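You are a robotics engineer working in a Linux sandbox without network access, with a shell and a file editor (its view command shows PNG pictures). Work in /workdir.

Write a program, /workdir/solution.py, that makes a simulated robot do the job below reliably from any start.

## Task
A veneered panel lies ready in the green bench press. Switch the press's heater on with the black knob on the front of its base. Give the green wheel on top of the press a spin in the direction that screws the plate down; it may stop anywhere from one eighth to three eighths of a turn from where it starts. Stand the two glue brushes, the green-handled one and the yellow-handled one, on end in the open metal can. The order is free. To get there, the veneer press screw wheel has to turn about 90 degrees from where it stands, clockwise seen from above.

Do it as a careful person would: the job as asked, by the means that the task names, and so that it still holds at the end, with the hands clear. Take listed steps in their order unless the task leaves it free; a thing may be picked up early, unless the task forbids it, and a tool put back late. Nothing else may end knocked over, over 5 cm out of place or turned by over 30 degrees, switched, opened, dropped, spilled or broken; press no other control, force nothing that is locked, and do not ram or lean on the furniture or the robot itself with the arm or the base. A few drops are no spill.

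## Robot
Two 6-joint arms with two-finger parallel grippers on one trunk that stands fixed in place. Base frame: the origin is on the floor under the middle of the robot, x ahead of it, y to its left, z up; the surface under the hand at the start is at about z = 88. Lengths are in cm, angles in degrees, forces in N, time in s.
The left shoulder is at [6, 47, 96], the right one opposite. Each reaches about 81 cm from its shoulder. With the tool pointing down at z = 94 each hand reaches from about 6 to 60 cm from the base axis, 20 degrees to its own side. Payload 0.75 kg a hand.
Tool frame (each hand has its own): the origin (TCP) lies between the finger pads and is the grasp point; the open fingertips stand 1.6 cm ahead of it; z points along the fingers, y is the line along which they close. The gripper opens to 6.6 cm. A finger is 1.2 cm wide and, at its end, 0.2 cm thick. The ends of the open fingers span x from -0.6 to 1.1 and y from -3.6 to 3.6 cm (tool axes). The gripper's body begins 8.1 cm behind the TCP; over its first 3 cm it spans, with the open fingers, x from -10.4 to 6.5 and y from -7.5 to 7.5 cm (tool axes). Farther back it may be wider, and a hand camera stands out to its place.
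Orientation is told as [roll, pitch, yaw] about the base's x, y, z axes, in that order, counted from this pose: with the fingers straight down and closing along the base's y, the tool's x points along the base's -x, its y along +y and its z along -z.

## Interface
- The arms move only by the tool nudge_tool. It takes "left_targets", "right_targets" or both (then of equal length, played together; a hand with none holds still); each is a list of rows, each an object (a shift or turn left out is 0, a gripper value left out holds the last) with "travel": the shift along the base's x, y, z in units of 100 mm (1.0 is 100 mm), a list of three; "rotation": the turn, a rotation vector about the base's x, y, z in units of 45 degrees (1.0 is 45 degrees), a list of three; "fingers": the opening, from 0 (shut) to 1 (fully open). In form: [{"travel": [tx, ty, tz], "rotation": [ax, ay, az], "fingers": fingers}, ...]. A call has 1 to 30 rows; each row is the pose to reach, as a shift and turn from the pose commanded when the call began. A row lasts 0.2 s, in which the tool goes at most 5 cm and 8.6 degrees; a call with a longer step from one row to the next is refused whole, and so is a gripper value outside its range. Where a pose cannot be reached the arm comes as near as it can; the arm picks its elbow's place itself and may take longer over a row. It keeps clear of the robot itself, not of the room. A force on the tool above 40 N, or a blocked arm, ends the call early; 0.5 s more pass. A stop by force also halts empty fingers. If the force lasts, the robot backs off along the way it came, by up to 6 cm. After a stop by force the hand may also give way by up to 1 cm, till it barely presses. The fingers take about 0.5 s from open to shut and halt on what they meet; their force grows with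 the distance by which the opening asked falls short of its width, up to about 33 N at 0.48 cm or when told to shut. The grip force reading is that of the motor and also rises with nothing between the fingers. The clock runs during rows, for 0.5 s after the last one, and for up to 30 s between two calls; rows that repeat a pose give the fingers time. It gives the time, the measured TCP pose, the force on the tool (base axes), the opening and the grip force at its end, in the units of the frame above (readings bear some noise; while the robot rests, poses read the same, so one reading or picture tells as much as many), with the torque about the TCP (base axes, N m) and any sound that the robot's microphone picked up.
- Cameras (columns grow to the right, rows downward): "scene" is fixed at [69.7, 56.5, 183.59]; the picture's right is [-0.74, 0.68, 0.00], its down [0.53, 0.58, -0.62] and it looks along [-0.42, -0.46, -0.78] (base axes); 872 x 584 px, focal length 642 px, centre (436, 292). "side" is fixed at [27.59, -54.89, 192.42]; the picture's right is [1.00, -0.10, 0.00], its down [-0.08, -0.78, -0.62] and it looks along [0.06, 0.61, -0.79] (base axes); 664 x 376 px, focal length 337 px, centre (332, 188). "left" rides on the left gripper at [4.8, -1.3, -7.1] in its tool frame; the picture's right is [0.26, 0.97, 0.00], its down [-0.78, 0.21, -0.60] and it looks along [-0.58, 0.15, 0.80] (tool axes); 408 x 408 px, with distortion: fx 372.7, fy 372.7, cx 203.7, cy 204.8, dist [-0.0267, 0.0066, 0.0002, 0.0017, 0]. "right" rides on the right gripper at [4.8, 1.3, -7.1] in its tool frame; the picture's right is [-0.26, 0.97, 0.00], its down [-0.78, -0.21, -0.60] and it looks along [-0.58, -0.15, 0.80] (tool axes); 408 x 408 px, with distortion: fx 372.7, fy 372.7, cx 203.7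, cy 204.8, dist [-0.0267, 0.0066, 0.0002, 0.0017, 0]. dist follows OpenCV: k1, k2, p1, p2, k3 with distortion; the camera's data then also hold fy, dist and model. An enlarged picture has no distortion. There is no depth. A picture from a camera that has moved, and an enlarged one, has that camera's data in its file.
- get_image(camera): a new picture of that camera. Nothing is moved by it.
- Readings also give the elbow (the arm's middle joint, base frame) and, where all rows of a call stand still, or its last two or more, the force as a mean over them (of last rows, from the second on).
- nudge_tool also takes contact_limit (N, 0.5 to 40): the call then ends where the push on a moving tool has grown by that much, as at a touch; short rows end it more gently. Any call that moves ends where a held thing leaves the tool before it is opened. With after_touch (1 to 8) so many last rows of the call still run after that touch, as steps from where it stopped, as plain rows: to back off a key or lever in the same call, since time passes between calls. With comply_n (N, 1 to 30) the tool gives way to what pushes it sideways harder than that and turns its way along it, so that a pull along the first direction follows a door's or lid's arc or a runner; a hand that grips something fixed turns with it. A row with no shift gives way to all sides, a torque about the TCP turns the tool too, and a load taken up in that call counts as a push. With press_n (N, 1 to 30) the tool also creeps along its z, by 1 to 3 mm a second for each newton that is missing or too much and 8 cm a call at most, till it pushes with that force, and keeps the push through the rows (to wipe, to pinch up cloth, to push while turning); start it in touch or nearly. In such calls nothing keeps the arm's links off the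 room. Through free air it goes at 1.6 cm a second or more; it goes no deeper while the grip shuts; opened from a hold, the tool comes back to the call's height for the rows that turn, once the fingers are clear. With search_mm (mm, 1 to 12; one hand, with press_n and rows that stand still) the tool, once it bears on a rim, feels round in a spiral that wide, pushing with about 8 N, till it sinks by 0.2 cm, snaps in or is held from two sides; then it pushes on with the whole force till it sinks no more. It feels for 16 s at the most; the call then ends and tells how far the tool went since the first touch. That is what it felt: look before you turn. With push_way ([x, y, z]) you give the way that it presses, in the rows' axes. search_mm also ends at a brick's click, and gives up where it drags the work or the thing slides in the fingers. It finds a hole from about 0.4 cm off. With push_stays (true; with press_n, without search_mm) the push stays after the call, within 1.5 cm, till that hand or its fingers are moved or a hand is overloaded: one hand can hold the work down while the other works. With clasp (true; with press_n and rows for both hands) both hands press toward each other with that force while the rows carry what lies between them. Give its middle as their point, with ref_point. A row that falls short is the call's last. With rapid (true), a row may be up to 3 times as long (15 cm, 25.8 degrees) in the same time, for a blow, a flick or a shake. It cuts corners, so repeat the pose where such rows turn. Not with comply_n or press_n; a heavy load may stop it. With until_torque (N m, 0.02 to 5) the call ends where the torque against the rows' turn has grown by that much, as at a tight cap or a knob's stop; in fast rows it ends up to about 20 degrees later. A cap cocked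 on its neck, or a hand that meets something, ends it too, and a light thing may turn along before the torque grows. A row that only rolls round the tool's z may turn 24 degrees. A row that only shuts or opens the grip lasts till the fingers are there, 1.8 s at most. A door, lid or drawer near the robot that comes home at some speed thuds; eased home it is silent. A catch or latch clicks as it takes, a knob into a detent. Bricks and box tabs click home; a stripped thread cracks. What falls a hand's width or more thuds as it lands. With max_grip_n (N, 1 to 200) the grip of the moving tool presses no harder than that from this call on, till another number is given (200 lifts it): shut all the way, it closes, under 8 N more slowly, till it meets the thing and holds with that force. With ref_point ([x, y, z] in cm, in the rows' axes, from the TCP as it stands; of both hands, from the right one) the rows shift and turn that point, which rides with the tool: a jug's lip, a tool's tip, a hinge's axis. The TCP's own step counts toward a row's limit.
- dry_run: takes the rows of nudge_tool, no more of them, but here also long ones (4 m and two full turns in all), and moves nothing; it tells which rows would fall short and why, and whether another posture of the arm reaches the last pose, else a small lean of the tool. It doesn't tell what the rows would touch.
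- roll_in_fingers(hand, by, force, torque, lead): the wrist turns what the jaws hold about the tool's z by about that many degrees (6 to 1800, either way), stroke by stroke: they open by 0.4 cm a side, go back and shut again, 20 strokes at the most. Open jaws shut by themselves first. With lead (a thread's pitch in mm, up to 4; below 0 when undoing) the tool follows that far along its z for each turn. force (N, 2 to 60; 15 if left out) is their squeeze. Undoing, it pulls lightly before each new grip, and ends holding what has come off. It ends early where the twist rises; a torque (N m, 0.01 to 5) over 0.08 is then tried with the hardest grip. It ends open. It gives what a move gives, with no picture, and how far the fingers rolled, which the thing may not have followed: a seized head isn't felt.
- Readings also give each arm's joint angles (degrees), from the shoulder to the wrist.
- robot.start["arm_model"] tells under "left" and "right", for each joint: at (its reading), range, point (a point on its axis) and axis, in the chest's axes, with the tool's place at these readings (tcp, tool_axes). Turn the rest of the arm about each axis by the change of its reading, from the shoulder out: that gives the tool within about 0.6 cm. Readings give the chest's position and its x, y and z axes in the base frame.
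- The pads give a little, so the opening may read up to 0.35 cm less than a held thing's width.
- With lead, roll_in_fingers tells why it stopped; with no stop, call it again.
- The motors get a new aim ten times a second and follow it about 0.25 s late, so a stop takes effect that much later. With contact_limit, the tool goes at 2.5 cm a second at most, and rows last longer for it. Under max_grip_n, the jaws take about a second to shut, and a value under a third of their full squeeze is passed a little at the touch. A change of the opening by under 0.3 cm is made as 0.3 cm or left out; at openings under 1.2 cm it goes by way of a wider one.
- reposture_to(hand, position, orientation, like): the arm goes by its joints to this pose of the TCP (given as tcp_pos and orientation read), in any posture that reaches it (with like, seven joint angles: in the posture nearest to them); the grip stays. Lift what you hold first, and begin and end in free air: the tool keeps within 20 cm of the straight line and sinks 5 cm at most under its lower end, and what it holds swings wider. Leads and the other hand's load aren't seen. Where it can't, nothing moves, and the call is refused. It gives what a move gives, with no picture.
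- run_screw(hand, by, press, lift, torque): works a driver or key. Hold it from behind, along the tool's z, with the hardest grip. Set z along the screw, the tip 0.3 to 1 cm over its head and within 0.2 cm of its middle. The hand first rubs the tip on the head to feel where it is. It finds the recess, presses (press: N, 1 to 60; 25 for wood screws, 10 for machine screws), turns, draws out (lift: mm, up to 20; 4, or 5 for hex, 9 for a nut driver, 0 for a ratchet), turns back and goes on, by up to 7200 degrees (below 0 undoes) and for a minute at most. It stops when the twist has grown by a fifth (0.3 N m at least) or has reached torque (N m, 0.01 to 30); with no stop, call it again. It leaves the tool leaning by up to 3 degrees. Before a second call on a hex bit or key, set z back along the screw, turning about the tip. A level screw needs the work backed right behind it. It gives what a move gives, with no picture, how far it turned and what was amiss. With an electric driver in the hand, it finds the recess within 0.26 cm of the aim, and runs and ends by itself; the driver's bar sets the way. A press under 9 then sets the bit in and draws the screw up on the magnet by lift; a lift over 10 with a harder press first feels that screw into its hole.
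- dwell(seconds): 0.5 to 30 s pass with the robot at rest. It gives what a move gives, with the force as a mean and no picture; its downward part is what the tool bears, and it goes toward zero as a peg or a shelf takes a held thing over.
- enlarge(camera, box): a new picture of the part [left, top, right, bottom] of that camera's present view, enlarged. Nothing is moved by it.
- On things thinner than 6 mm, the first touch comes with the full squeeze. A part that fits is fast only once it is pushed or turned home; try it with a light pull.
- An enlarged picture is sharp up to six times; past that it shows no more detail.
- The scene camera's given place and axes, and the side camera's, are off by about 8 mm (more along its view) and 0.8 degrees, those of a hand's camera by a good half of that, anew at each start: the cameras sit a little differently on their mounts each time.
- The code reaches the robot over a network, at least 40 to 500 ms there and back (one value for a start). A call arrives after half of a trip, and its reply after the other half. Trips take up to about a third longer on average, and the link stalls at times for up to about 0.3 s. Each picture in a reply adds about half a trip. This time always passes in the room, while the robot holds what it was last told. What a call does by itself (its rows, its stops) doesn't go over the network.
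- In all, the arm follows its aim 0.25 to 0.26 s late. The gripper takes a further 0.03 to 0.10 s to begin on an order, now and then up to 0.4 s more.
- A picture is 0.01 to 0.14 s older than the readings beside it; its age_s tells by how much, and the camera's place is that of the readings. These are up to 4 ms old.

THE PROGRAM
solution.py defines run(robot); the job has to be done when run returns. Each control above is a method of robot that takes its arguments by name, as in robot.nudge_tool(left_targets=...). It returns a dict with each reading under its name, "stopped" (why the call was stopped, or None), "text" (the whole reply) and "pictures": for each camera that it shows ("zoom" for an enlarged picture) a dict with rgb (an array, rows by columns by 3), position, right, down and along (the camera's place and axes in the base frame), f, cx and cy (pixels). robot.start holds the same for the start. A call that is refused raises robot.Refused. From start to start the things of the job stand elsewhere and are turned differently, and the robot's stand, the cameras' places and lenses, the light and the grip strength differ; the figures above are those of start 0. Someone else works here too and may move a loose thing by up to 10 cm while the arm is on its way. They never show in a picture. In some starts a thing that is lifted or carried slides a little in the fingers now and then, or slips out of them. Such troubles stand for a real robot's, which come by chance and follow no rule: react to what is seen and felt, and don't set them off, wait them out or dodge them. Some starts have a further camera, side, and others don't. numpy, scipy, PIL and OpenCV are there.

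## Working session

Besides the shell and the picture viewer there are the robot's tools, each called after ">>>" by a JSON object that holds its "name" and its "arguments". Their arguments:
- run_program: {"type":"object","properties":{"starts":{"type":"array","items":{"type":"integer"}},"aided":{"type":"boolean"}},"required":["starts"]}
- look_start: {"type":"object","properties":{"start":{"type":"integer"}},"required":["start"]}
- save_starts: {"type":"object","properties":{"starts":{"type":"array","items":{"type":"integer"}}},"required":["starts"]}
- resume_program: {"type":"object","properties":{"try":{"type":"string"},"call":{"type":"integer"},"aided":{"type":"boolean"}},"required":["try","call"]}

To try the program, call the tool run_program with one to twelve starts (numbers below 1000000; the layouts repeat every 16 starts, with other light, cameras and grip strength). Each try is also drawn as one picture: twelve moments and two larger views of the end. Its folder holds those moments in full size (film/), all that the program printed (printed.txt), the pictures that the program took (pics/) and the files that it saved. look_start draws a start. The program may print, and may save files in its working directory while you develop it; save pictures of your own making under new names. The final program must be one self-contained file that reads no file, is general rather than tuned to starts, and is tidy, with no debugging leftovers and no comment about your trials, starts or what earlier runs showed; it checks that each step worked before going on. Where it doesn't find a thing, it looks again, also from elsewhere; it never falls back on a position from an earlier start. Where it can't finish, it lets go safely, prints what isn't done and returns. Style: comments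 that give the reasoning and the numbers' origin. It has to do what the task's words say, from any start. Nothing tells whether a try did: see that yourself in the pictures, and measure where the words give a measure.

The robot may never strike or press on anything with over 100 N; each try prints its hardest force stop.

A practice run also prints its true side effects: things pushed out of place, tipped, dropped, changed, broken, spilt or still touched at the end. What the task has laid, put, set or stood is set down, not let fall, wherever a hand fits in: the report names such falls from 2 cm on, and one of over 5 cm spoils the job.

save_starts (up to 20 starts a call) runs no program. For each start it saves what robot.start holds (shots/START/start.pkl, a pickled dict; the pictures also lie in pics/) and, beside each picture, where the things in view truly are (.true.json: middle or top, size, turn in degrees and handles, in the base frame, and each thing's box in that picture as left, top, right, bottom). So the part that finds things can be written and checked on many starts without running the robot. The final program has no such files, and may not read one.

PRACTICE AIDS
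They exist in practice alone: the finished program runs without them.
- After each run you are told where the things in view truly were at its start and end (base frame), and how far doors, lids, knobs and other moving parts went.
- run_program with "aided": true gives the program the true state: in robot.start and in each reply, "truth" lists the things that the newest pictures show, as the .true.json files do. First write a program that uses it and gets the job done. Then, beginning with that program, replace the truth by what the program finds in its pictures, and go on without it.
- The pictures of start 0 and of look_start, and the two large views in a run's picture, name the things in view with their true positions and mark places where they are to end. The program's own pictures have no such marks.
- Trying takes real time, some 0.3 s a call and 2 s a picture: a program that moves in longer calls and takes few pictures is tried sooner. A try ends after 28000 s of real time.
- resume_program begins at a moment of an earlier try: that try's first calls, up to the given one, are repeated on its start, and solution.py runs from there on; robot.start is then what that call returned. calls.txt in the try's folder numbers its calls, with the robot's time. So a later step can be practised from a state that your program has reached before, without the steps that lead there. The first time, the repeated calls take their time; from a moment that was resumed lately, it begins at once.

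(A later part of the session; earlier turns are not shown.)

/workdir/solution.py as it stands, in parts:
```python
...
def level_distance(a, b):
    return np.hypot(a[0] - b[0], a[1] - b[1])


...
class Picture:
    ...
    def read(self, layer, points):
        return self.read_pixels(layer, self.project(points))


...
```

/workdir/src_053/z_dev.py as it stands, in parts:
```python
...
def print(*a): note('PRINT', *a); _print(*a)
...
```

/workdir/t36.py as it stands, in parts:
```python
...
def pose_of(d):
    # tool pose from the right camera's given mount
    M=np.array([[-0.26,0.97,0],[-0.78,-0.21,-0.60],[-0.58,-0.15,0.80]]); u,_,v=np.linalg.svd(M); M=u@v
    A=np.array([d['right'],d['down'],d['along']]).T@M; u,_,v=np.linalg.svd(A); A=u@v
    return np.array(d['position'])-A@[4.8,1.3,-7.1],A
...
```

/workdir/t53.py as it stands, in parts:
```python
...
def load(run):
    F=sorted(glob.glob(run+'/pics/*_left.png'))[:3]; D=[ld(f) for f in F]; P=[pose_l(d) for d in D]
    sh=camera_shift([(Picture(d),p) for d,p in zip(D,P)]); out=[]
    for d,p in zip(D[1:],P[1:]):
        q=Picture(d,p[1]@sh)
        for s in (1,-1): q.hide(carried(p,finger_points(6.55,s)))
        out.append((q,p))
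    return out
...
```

>>> {"name": "run_program", "arguments": {"starts": [232,233,234,235,236,237,238,239]}}

```text
start 232: the program ran to its end; ended at 225 s after 136 calls; force stops 0; side effects: none; picture: runs/054_start232/film.png
truly, at the start (base frame, cm): veneer press heater switch middle [56.8, 36.0, 91.6], turned to -0.0 degrees (shut 0.0, open 90.0); veneer press screw wheel middle [72.7, 23.0, 122.3], turned to 0.0 degrees (shut 0.0, open 1800.0); glue brush middle [48.0, -24.6, 88.6], turned -180.0 degrees; boiler can middle [43.8, -14.6, 93.5], turned -80.0 degrees; hide glue brush middle [58.3, -36.9, 88.6], turned -93.0 degrees; glue rag middle [45.3, -44.7, 88.3], its own corners [[36.9, -52.5, 88.4], [52.6, -53.0, 88.3], [53.4, -37.3, 88.3], [37.7, -36.8, 88.4]], 100% lying open
truly, at the end (base frame, cm): veneer press heater switch middle [56.8, 36.0, 91.6], turned to 90.0 degrees (shut 0.0, open 90.0); veneer press screw wheel middle [73.0, 23.3, 122.3], turned to 91.8 degrees (shut 0.0, open 1800.0); glue brush middle [44.3, -12.5, 96.2], turned -110.0 degrees; boiler can middle [42.7, -14.2, 93.5], turned -90.0 degrees; hide glue brush middle [41.3, -10.5, 97.9], turned 108.0 degrees; glue rag middle [45.3, -44.7, 88.3], its own corners [[36.9, -52.5, 88.4], [52.6, -53.0, 88.3], [53.4, -37.3, 88.3], [37.7, -36.8, 88.4]], 100% lying open
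truly, parts that move: veneer press heater switch turns from 0 (shut) to 90 (open) degrees: -0 at the start, -0 to 90 on the way, 90 at the end; veneer press screw wheel turns from 0 (shut) to 1800 (open) degrees: 0 at the start, 0 to 91.8 on the way, 91.8 at the end; veneer press platen slides from 0 (shut) to 40 (open) mm: 0 at the start, 0 to 2 on the way, 2 at the end; brad tacker trigger slides from 0 (shut) to 4 (open) mm: -0 at the start, -0 to -0 on the way, -0 at the end
The whole job is done.

start 233: the program ran to its end; ended at 214 s after 136 calls; force stops 0; side effects: none; picture: runs/054_start233/film.png
truly, at the start (base frame, cm): veneer press heater switch middle [56.8, 36.0, 91.6], turned to -0.0 degrees (shut 0.0, open 90.0); veneer press screw wheel middle [72.7, 23.0, 122.3], turned to 0.0 degrees (shut 0.0, open 1800.0); glue brush middle [55.5, -14.4, 88.6], turned -85.0 degrees; boiler can middle [41.1, -9.3, 93.5], turned -1.0 degrees; hide glue brush middle [45.0, -32.6, 88.6], turned 177.0 degrees; glue rag middle [45.3, -44.7, 88.3], its own corners [[36.9, -52.5, 88.4], [52.6, -53.0, 88.3], [53.4, -37.3, 88.3], [37.7, -36.8, 88.4]], 100% lying open
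truly, at the end (base frame, cm): veneer press heater switch middle [56.8, 36.0, 91.6], turned to 90.0 degrees (shut 0.0, open 90.0); veneer press screw wheel middle [73.0, 23.3, 122.3], turned to 83.8 degrees (shut 0.0, open 1800.0); glue brush middle [43.0, -10.2, 96.2], turned -53.0 degrees; boiler can middle [40.7, -9.1, 93.5], turned 4.0 degrees; hide glue brush middle [36.3, -9.3, 98.1], turned -168.0 degrees; glue rag middle [45.3, -44.7, 88.3], its own corners [[36.9, -52.5, 88.4], [52.6, -53.0, 88.3], [53.4, -37.3, 88.3], [37.7, -36.8, 88.4]], 100% lying open
truly, parts that move: veneer press heater switch turns from 0 (shut) to 90 (open) degrees: -0 at the start, -0 to 90 on the way, 90 at the end; veneer press screw wheel turns from 0 (shut) to 1800 (open) degrees: 0 at the start, 0 to 83.8 on the way, 83.8 at the end; veneer press platen slides from 0 (shut) to 40 (open) mm: 0 at the start, 0 to 1.9 on the way, 1.9 at the end; brad tacker trigger slides from 0 (shut) to 4 (open) mm: -0 at the start, -0 to -0 on the way, -0 at the end; brad tacker safety nose slides from 0 (shut) to 4 (open) mm: -0 at the start, -0 to -0 on the way, -0 at the end
The whole job is done.

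start 234: the program ran to its end; ended at 255 s after 147 calls; force stops 0; side effects: none; picture: runs/054_start234/film.png
truly, at the start (base frame, cm): veneer press heater switch middle [56.8, 36.0, 91.6], turned to -0.0 degrees (shut 0.0, open 90.0); veneer press screw wheel middle [72.7, 23.0, 122.3], turned to 0.0 degrees (shut 0.0, open 1800.0); glue brush middle [44.3, -16.8, 88.6], turned -95.0 degrees; boiler can middle [53.8, -11.4, 93.5], turned 92.0 degrees; hide glue brush middle [44.7, -30.1, 88.6], turned -2.0 degrees; glue rag middle [45.3, -44.7, 88.3], its own corners [[36.9, -52.5, 88.4], [52.6, -53.0, 88.3], [53.4, -37.3, 88.3], [37.7, -36.8, 88.4]], 100% lying open
truly, at the end (base frame, cm): veneer press heater switch middle [56.8, 36.0, 91.6], turned to 90.0 degrees (shut 0.0, open 90.0); veneer press screw wheel middle [73.0, 23.3, 122.3], turned to 84.6 degrees (shut 0.0, open 1800.0); glue brush middle [56.9, -13.1, 98.0], turned -21.0 degrees; boiler can middle [52.8, -11.4, 93.5], turned 83.0 degrees; hide glue brush middle [48.7, -9.7, 98.0], turned -6.0 degrees; glue rag middle [45.3, -44.7, 88.3], its own corners [[36.9, -52.5, 88.4], [52.6, -53.0, 88.3], [53.4, -37.3, 88.3], [37.7, -36.8, 88.4]], 100% lying open
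truly, parts that move: veneer press heater switch turns from 0 (shut) to 90 (open) degrees: -0 at the start, -0 to 90 on the way, 90 at the end; veneer press screw wheel turns from 0 (shut) to 1800 (open) degrees: 0 at the start, 0 to 84.6 on the way, 84.6 at the end; veneer press platen slides from 0 (shut) to 40 (open) mm: 0 at the start, 0 to 1.9 on the way, 1.9 at the end; brad tacker safety nose slides from 0 (shut) to 4 (open) mm: -0 at the start, -0 to -0 on the way, -0 at the end; brad tacker trigger slides from 0 (shut) to 4 (open) mm: -0 at the start, -0 to -0 on the way, -0 at the end
Trouble in standing the yellow brush in the can: it does not lie where it was seen
The whole job is done.

start 235: the program ran to its end; ended at 216 s after 137 calls; force stops 0; side effects: none; picture: runs/054_start235/film.png
truly, at the start (base frame, cm): veneer press heater switch middle [51.8, 41.0, 91.6], turned to -0.0 degrees (shut 0.0, open 90.0); veneer press screw wheel middle [67.7, 28.0, 122.3], turned to 0.0 degrees (shut 0.0, open 1800.0); glue brush middle [34.2, -14.5, 88.6], turned 98.0 degrees; boiler can middle [43.5, 5.3, 93.5], turned 55.0 degrees; hide glue brush middle [58.1, -20.4, 88.6], turned -168.0 degrees; glue rag middle [40.3, -39.7, 88.3], its own corners [[31.9, -47.5, 88.4], [47.6, -48.0, 88.3], [48.4, -32.3, 88.3], [32.7, -31.8, 88.4]], 100% lying open; brad tacker trigger middle [65.8, -62.0, 104.3], slid to -0.0 (shut 0.0, open 0.4); sander battery middle [46.0, -83.0, 101.0], turned -90.0 degrees; veneer press platen middle [68.0, 28.0, 103.2], slid to 0.0 (shut 0.0, open 4.0); brad tacker safety nose middle [62.6, -62.0, 89.1], slid to -0.0 (shut 0.0, open 0.4)
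truly, at the end (base frame, cm): veneer press heater switch middle [51.8, 41.0, 91.6], turned to 90.0 degrees (shut 0.0, open 90.0); veneer press screw wheel middle [68.0, 28.3, 122.3], turned to 89.4 degrees (shut 0.0, open 1800.0); glue brush middle [37.6, 5.2, 98.0], turned 13.0 degrees; boiler can middle [41.8, 5.7, 93.5], turned 62.0 degrees; hide glue brush middle [46.1, 5.5, 98.1], turned -18.0 degrees; glue rag middle [40.3, -39.7, 88.3], its own corners [[31.9, -47.5, 88.4], [47.6, -48.0, 88.3], [48.4, -32.3, 88.3], [32.7, -31.8, 88.4]], 100% lying open; sander battery middle [46.0, -83.0, 101.0], turned -90.0 degrees; veneer press platen middle [68.0, 28.0, 103.0], slid to 0.2 (shut 0.0, open 4.0)
truly, parts that move: veneer press heater switch turns from 0 (shut) to 90 (open) degrees: -0 at the start, -0 to 90 on the way, 90 at the end; veneer press screw wheel turns from 0 (shut) to 1800 (open) degrees: 0 at the start, 0 to 89.4 on the way, 89.4 at the end; brad tacker trigger slides from 0 (shut) to 4 (open) mm: -0 at the start, -0 to -0 on the way, -0 at the end; veneer press platen slides from 0 (shut) to 40 (open) mm: 0 at the start, 0 to 2 on the way, 2 at the end; brad tacker safety nose slides from 0 (shut) to 4 (open) mm: -0 at the start, -0 to -0 on the way, -0 at the end
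The whole job is done.

start 236: the program ran to its end; ended at 242 s after 146 calls; force stops 0; side effects: none; picture: runs/054_start236/film.png
truly, at the start (base frame, cm): veneer press heater switch middle [51.8, 36.0, 91.6], turned to -0.0 degrees (shut 0.0, open 90.0); veneer press screw wheel middle [67.7, 23.0, 122.3], turned to 0.0 degrees (shut 0.0, open 1800.0); glue brush middle [55.2, -31.2, 88.6], turned -83.0 degrees; boiler can middle [39.5, -9.6, 93.5], turned -180.0 degrees; hide glue brush middle [41.5, -24.9, 88.6], turned 174.0 degrees; glue rag middle [40.3, -44.7, 88.3], its own corners [[31.9, -52.5, 88.4], [47.6, -53.0, 88.3], [48.4, -37.3, 88.3], [32.7, -36.8, 88.4]], 100% lying open; brad tacker trigger middle [65.8, -67.0, 104.3], slid to -0.0 (shut 0.0, open 0.4)
truly, at the end (base frame, cm): veneer press heater switch middle [51.8, 36.0, 91.6], turned to 90.0 degrees (shut 0.0, open 90.0); veneer press screw wheel middle [68.0, 23.3, 122.3], turned to 89.6 degrees (shut 0.0, open 1800.0); glue brush middle [42.4, -7.8, 98.0], turned 34.0 degrees; boiler can middle [38.5, -9.8, 93.5], turned -178.0 degrees; hide glue brush middle [34.1, -10.5, 98.1], turned -152.0 degrees; glue rag middle [40.3, -44.7, 88.3], its own corners [[31.9, -52.5, 88.4], [47.6, -53.0, 88.3], [48.4, -37.3, 88.3], [32.7, -36.8, 88.4]], 100% lying open; brad tacker trigger middle [65.8, -67.0, 104.3], slid to -0.0 (shut 0.0, open 0.4)
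truly, parts that move: veneer press heater switch turns from 0 (shut) to 90 (open) degrees: -0 at the start, -0 to 90 on the way, 90 at the end; veneer press screw wheel turns from 0 (shut) to 1800 (open) degrees: 0 at the start, 0 to 89.6 on the way, 89.6 at the end; brad tacker trigger slides from 0 (shut) to 4 (open) mm: -0 at the start, -0 to -0 on the way, -0 at the end; veneer press platen slides from 0 (shut) to 40 (open) mm: 0 at the start, 0 to 2 on the way, 2 at the end; brad tacker safety nose slides from 0 (shut) to 4 (open) mm: -0 at the start, -0 to -0 on the way, -0 at the end
Trouble in standing the yellow brush in the can: it does not lie where it was seen
The whole job is done.

start 237: the program ran to its end; ended at 258 s after 135 calls; force stops 0; side effects: none; picture: runs/054_start237/film.png
truly, at the start (base frame, cm): veneer press heater switch middle [56.8, 36.0, 91.6], turned to -0.0 degrees (shut 0.0, open 90.0); veneer press screw wheel middle [72.7, 23.0, 122.3], turned to 0.0 degrees (shut 0.0, open 1800.0); glue brush middle [43.7, -18.7, 88.6], turned 180.0 degrees; boiler can middle [43.0, -3.7, 93.5], turned 53.0 degrees; hide glue brush middle [60.2, -37.7, 88.6], turned -86.0 degrees; glue rag middle [45.3, -44.7, 88.3], its own corners [[36.9, -52.5, 88.4], [52.6, -53.0, 88.3], [53.4, -37.3, 88.3], [37.7, -36.8, 88.4]], 100% lying open
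truly, at the end (base frame, cm): veneer press heater switch middle [56.8, 36.0, 91.6], turned to 90.0 degrees (shut 0.0, open 90.0); veneer press screw wheel middle [73.0, 23.3, 122.3], turned to 88.0 degrees (shut 0.0, open 1800.0); glue brush middle [38.9, -4.8, 98.1], turned -163.0 degrees; boiler can middle [43.2, -3.6, 93.5], turned 52.0 degrees; hide glue brush middle [47.5, -4.1, 98.1], turned -10.0 degrees; glue rag middle [45.3, -44.7, 88.3], its own corners [[36.9, -52.5, 88.4], [52.6, -53.0, 88.3], [53.4, -37.3, 88.3], [37.7, -36.8, 88.4]], 100% lying open
truly, parts that move: veneer press heater switch turns from 0 (shut) to 90 (open) degrees: -0 at the start, -0 to 90 on the way, 90 at the end; veneer press screw wheel turns from 0 (shut) to 1800 (open) degrees: 0 at the start, 0 to 88 on the way, 88 at the end; veneer press platen slides from 0 (shut) to 40 (open) mm: 0 at the start, 0 to 2 on the way, 2 at the end; glide drawer slides from 0 (shut) to 306 (open) mm: 0 at the start, 0 to 0 on the way, 0 at the end; clamp cupboard door turns from 0 (shut) to 100 (open) degrees: 0 at the start, 0 to 0 on the way, 0 at the end; brad tacker trigger slides from 0 (shut) to 4 (open) mm: -0 at the start, -0 to -0 on the way, -0 at the end; brad tacker safety nose slides from 0 (shut) to 4 (open) mm: -0 at the start, -0 to -0 on the way, -0 at the end; sander battery release key slides from 0 (shut) to 4 (open) mm: -0 at the start, -0 to -0 on the way, -0 at the end
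The whole job is done.

start 238: the program ran to its end; ended at 296 s after 171 calls; force stops 0; side effects: none; picture: runs/054_start238/film.png
truly, at the start (base frame, cm): veneer press heater switch middle [46.8, 36.0, 91.6], turned to -0.0 degrees (shut 0.0, open 90.0); veneer press screw wheel middle [62.7, 23.0, 122.3], turned to 0.0 degrees (shut 0.0, open 1800.0); glue brush middle [33.1, -20.4, 88.6], turned 5.0 degrees; boiler can middle [37.7, 4.4, 93.5], turned -142.0 degrees; hide glue brush middle [46.6, -26.5, 88.6], turned -177.0 degrees; glue rag middle [35.3, -44.7, 88.3], its own corners [[26.9, -52.5, 88.4], [42.6, -53.0, 88.3], [43.4, -37.3, 88.3], [27.7, -36.8, 88.4]], 100% lying open; brad tacker trigger middle [60.8, -67.0, 104.3], slid to -0.0 (shut 0.0, open 0.4); veneer press platen middle [63.0, 23.0, 103.2], slid to 0.0 (shut 0.0, open 4.0); brad tacker safety nose middle [57.6, -67.0, 89.1], slid to -0.0 (shut 0.0, open 0.4); tack cloth middle [36.2, 73.3, 80.3], its own corners [[28.6, 63.9, 80.4], [45.2, 65.7, 80.4], [43.6, 82.3, 80.3], [27.0, 80.5, 80.4]], 100% lying open; sander battery middle [41.0, -88.0, 101.0], turned -90.0 degrees
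truly, at the end (base frame, cm): veneer press heater switch middle [46.8, 36.0, 91.6], turned to 90.0 degrees (shut 0.0, open 90.0); veneer press screw wheel middle [63.0, 23.3, 122.3], turned to 90.6 degrees (shut 0.0, open 1800.0); glue brush middle [35.0, 8.0, 97.9], turned -90.0 degrees; boiler can middle [36.6, 3.8, 93.5], turned -144.0 degrees; hide glue brush middle [32.7, 2.2, 98.0], turned -151.0 degrees; glue rag middle [35.3, -44.7, 88.3], its own corners [[26.9, -52.5, 88.4], [42.6, -53.0, 88.3], [43.4, -37.3, 88.3], [27.7, -36.8, 88.4]], 100% lying open; brad tacker trigger middle [60.8, -67.0, 104.3], slid to -0.0 (shut 0.0, open 0.4); veneer press platen middle [63.0, 23.0, 103.0], slid to 0.2 (shut 0.0, open 4.0); brad tacker safety nose middle [57.6, -67.0, 89.1], slid to -0.0 (shut 0.0, open 0.4)
truly, parts that move: veneer press heater switch turns from 0 (shut) to 90 (open) degrees: -0 at the start, -0 to 90 on the way, 90 at the end; veneer press screw wheel turns from 0 (shut) to 1800 (open) degrees: 0 at the start, 0 to 90.6 on the way, 90.6 at the end; brad tacker trigger slides from 0 (shut) to 4 (open) mm: -0 at the start, -0 to -0 on the way, -0 at the end; veneer press platen slides from 0 (shut) to 40 (open) mm: 0 at the start, 0 to 2 on the way, 2 at the end; brad tacker safety nose slides from 0 (shut) to 4 (open) mm: -0 at the start, -0 to -0 on the way, -0 at the end
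Trouble in standing the green brush in the can: it does not lie where it was seen
Trouble in standing the green brush in the can: stopped in row 6 (right hand): the held thing left the tool; the commanded pose is now the measured one
The whole job is done.

start 239: the program ran to its end; ended at 282 s after 155 calls; force stops 0; side effects: none; picture: runs/054_start239/film.png
truly, at the start (base frame, cm): veneer press heater switch middle [46.8, 31.0, 91.6], turned to -0.0 degrees (shut 0.0, open 90.0); veneer press screw wheel middle [62.7, 18.0, 122.3], turned to 0.0 degrees (shut 0.0, open 1800.0); glue brush middle [31.6, -23.4, 88.6], turned -161.0 degrees; boiler can middle [34.0, -9.9, 93.5], turned 109.0 degrees; hide glue brush middle [37.2, -33.6, 88.6], turned 11.0 degrees; glue rag middle [35.3, -49.7, 88.3], its own corners [[26.9, -57.5, 88.4], [42.6, -58.0, 88.3], [43.4, -42.3, 88.3], [27.7, -41.8, 88.4]], 100% lying open; brad tacker trigger middle [60.8, -72.0, 104.3], slid to -0.0 (shut 0.0, open 0.4); tack cloth middle [36.2, 68.3, 80.3], its own corners [[28.6, 58.9, 80.4], [45.2, 60.7, 80.4], [43.6, 77.3, 80.3], [27.0, 75.5, 80.4]], 100% lying open
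truly, at the end (base frame, cm): veneer press heater switch middle [46.8, 31.0, 91.6], turned to 90.0 degrees (shut 0.0, open 90.0); veneer press screw wheel middle [63.0, 18.3, 122.3], turned to 92.4 degrees (shut 0.0, open 1800.0); glue brush middle [36.0, -7.2, 98.0], turned 22.0 degrees; boiler can middle [32.5, -10.1, 93.5], turned 114.0 degrees; hide glue brush middle [28.5, -11.7, 98.0], turned 15.0 degrees; glue rag middle [35.3, -49.7, 88.3], its own corners [[26.9, -57.5, 88.4], [42.6, -58.0, 88.3], [43.4, -42.3, 88.3], [27.7, -41.8, 88.4]], 100% lying open; brad tacker trigger middle [60.8, -72.0, 104.3], slid to -0.0 (shut 0.0, open 0.4); tack cloth middle [36.2, 68.3, 80.3], its own corners [[28.6, 58.9, 80.4], [45.2, 60.7, 80.4], [43.6, 77.3, 80.3], [27.0, 75.5, 80.4]], 100% lying open
truly, parts that move: veneer press heater switch turns from 0 (shut) to 90 (open) degrees: -0 at the start, -0 to 90 on the way, 90 at the end; veneer press screw wheel turns from 0 (shut) to 1800 (open) degrees: 0 at the start, 0 to 92.4 on the way, 92.4 at the end; brad tacker trigger slides from 0 (shut) to 4 (open) mm: -0 at the start, -0 to -0 on the way, -0 at the end; veneer press platen slides from 0 (shut) to 40 (open) mm: 0 at the start, 0 to 2.1 on the way, 2.1 at the end; brad tacker safety nose slides from 0 (shut) to 4 (open) mm: -0 at the start, -0 to -0 on the way, -0 at the end
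Trouble in standing the yellow brush in the can: stopped in row 6 (right hand): the held thing left the tool; the commanded pose is now the measured one
The whole job is done.
```

View /workdir/runs/053_start228/film.png

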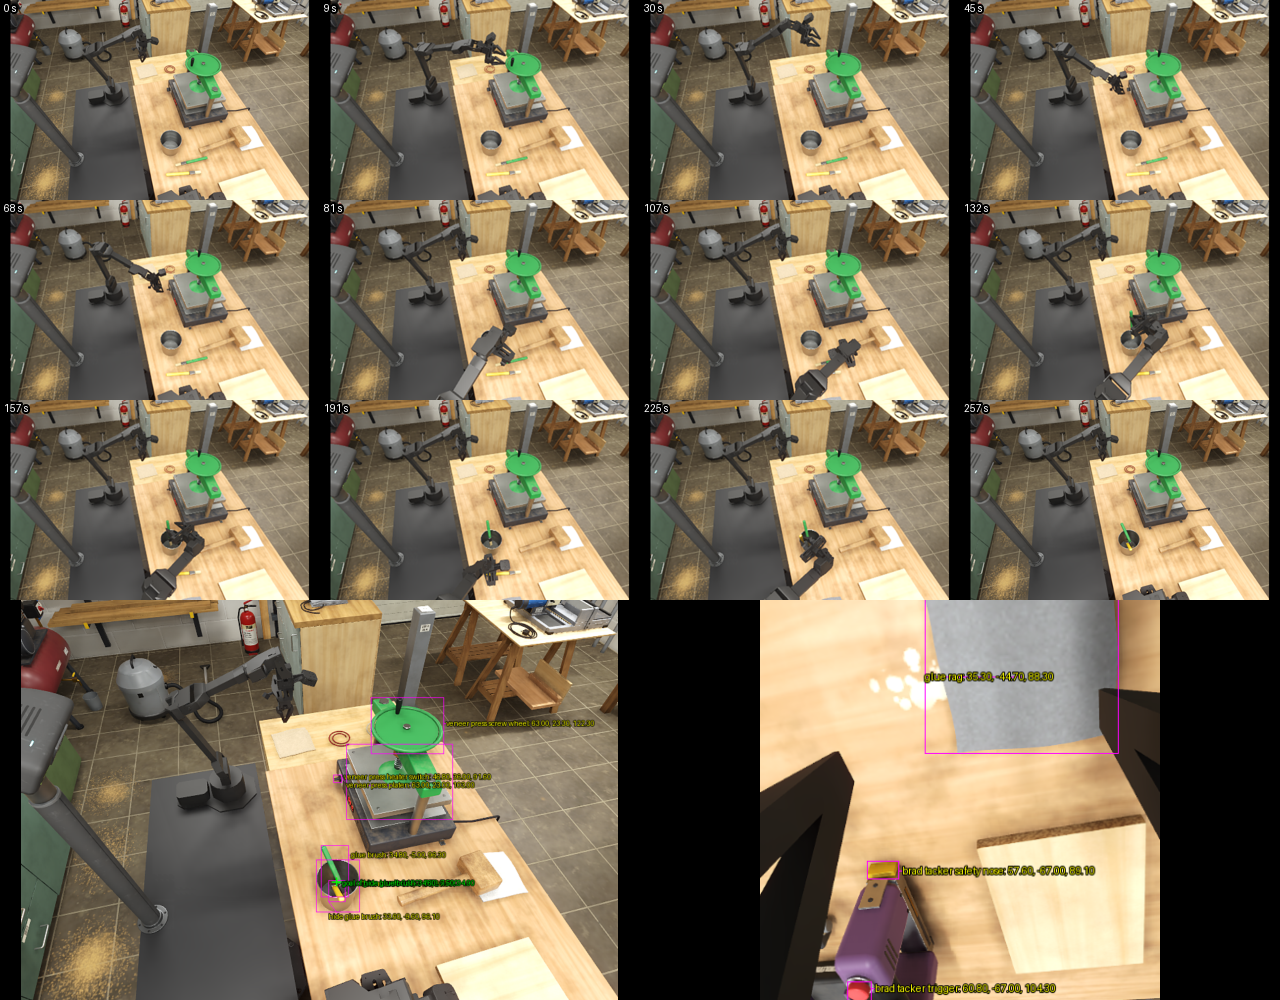

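```bash
cd /workdir && md5sum solution.py runs/054_start239/solution.py runs/053_start224/solution.py && grep -n -i "trial\|earlier run\|start [0-9]\|debug\|truth\|open(" solution.py; python3 - <<'E'
exec(open('t36.py').read().split("if __name__=='__main__':\n  D=")[0])
# after each picture taken at the grip (hand on the bench), where is the hand at the next picture?
for run in ('053_start224','053_start226','054_start238','054_start239'):
    F=sorted(glob.glob('runs/%s/pics/*_right.png'%run))[1:]; P=[pose_of(json.load(open(f[:-4]+'.json')))[0] for f in F]; o=[]
    for a,b in zip(P,P[1:]):
        if a[2]<91 and b[2]-a[2]>8: o.append('lift seen' if level_distance(a,b)<1.5 else 'no picture after lift')
    print(run,o)
E
```

```text
97b20b073b38a1a1aba24ae4bee4b5c8  solution.py
97b20b073b38a1a1aba24ae4bee4b5c8  runs/054_start239/solution.py
97b20b073b38a1a1aba24ae4bee4b5c8  runs/053_start224/solution.py
053_start224 ['lift seen', 'no picture after lift', 'no picture after lift', 'lift seen']
053_start226 ['no picture after lift', 'lift seen', 'lift seen']
054_start238 ['no picture after lift', 'lift seen', 'lift seen']
054_start239 ['lift seen', 'no picture after lift', 'lift seen']
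```

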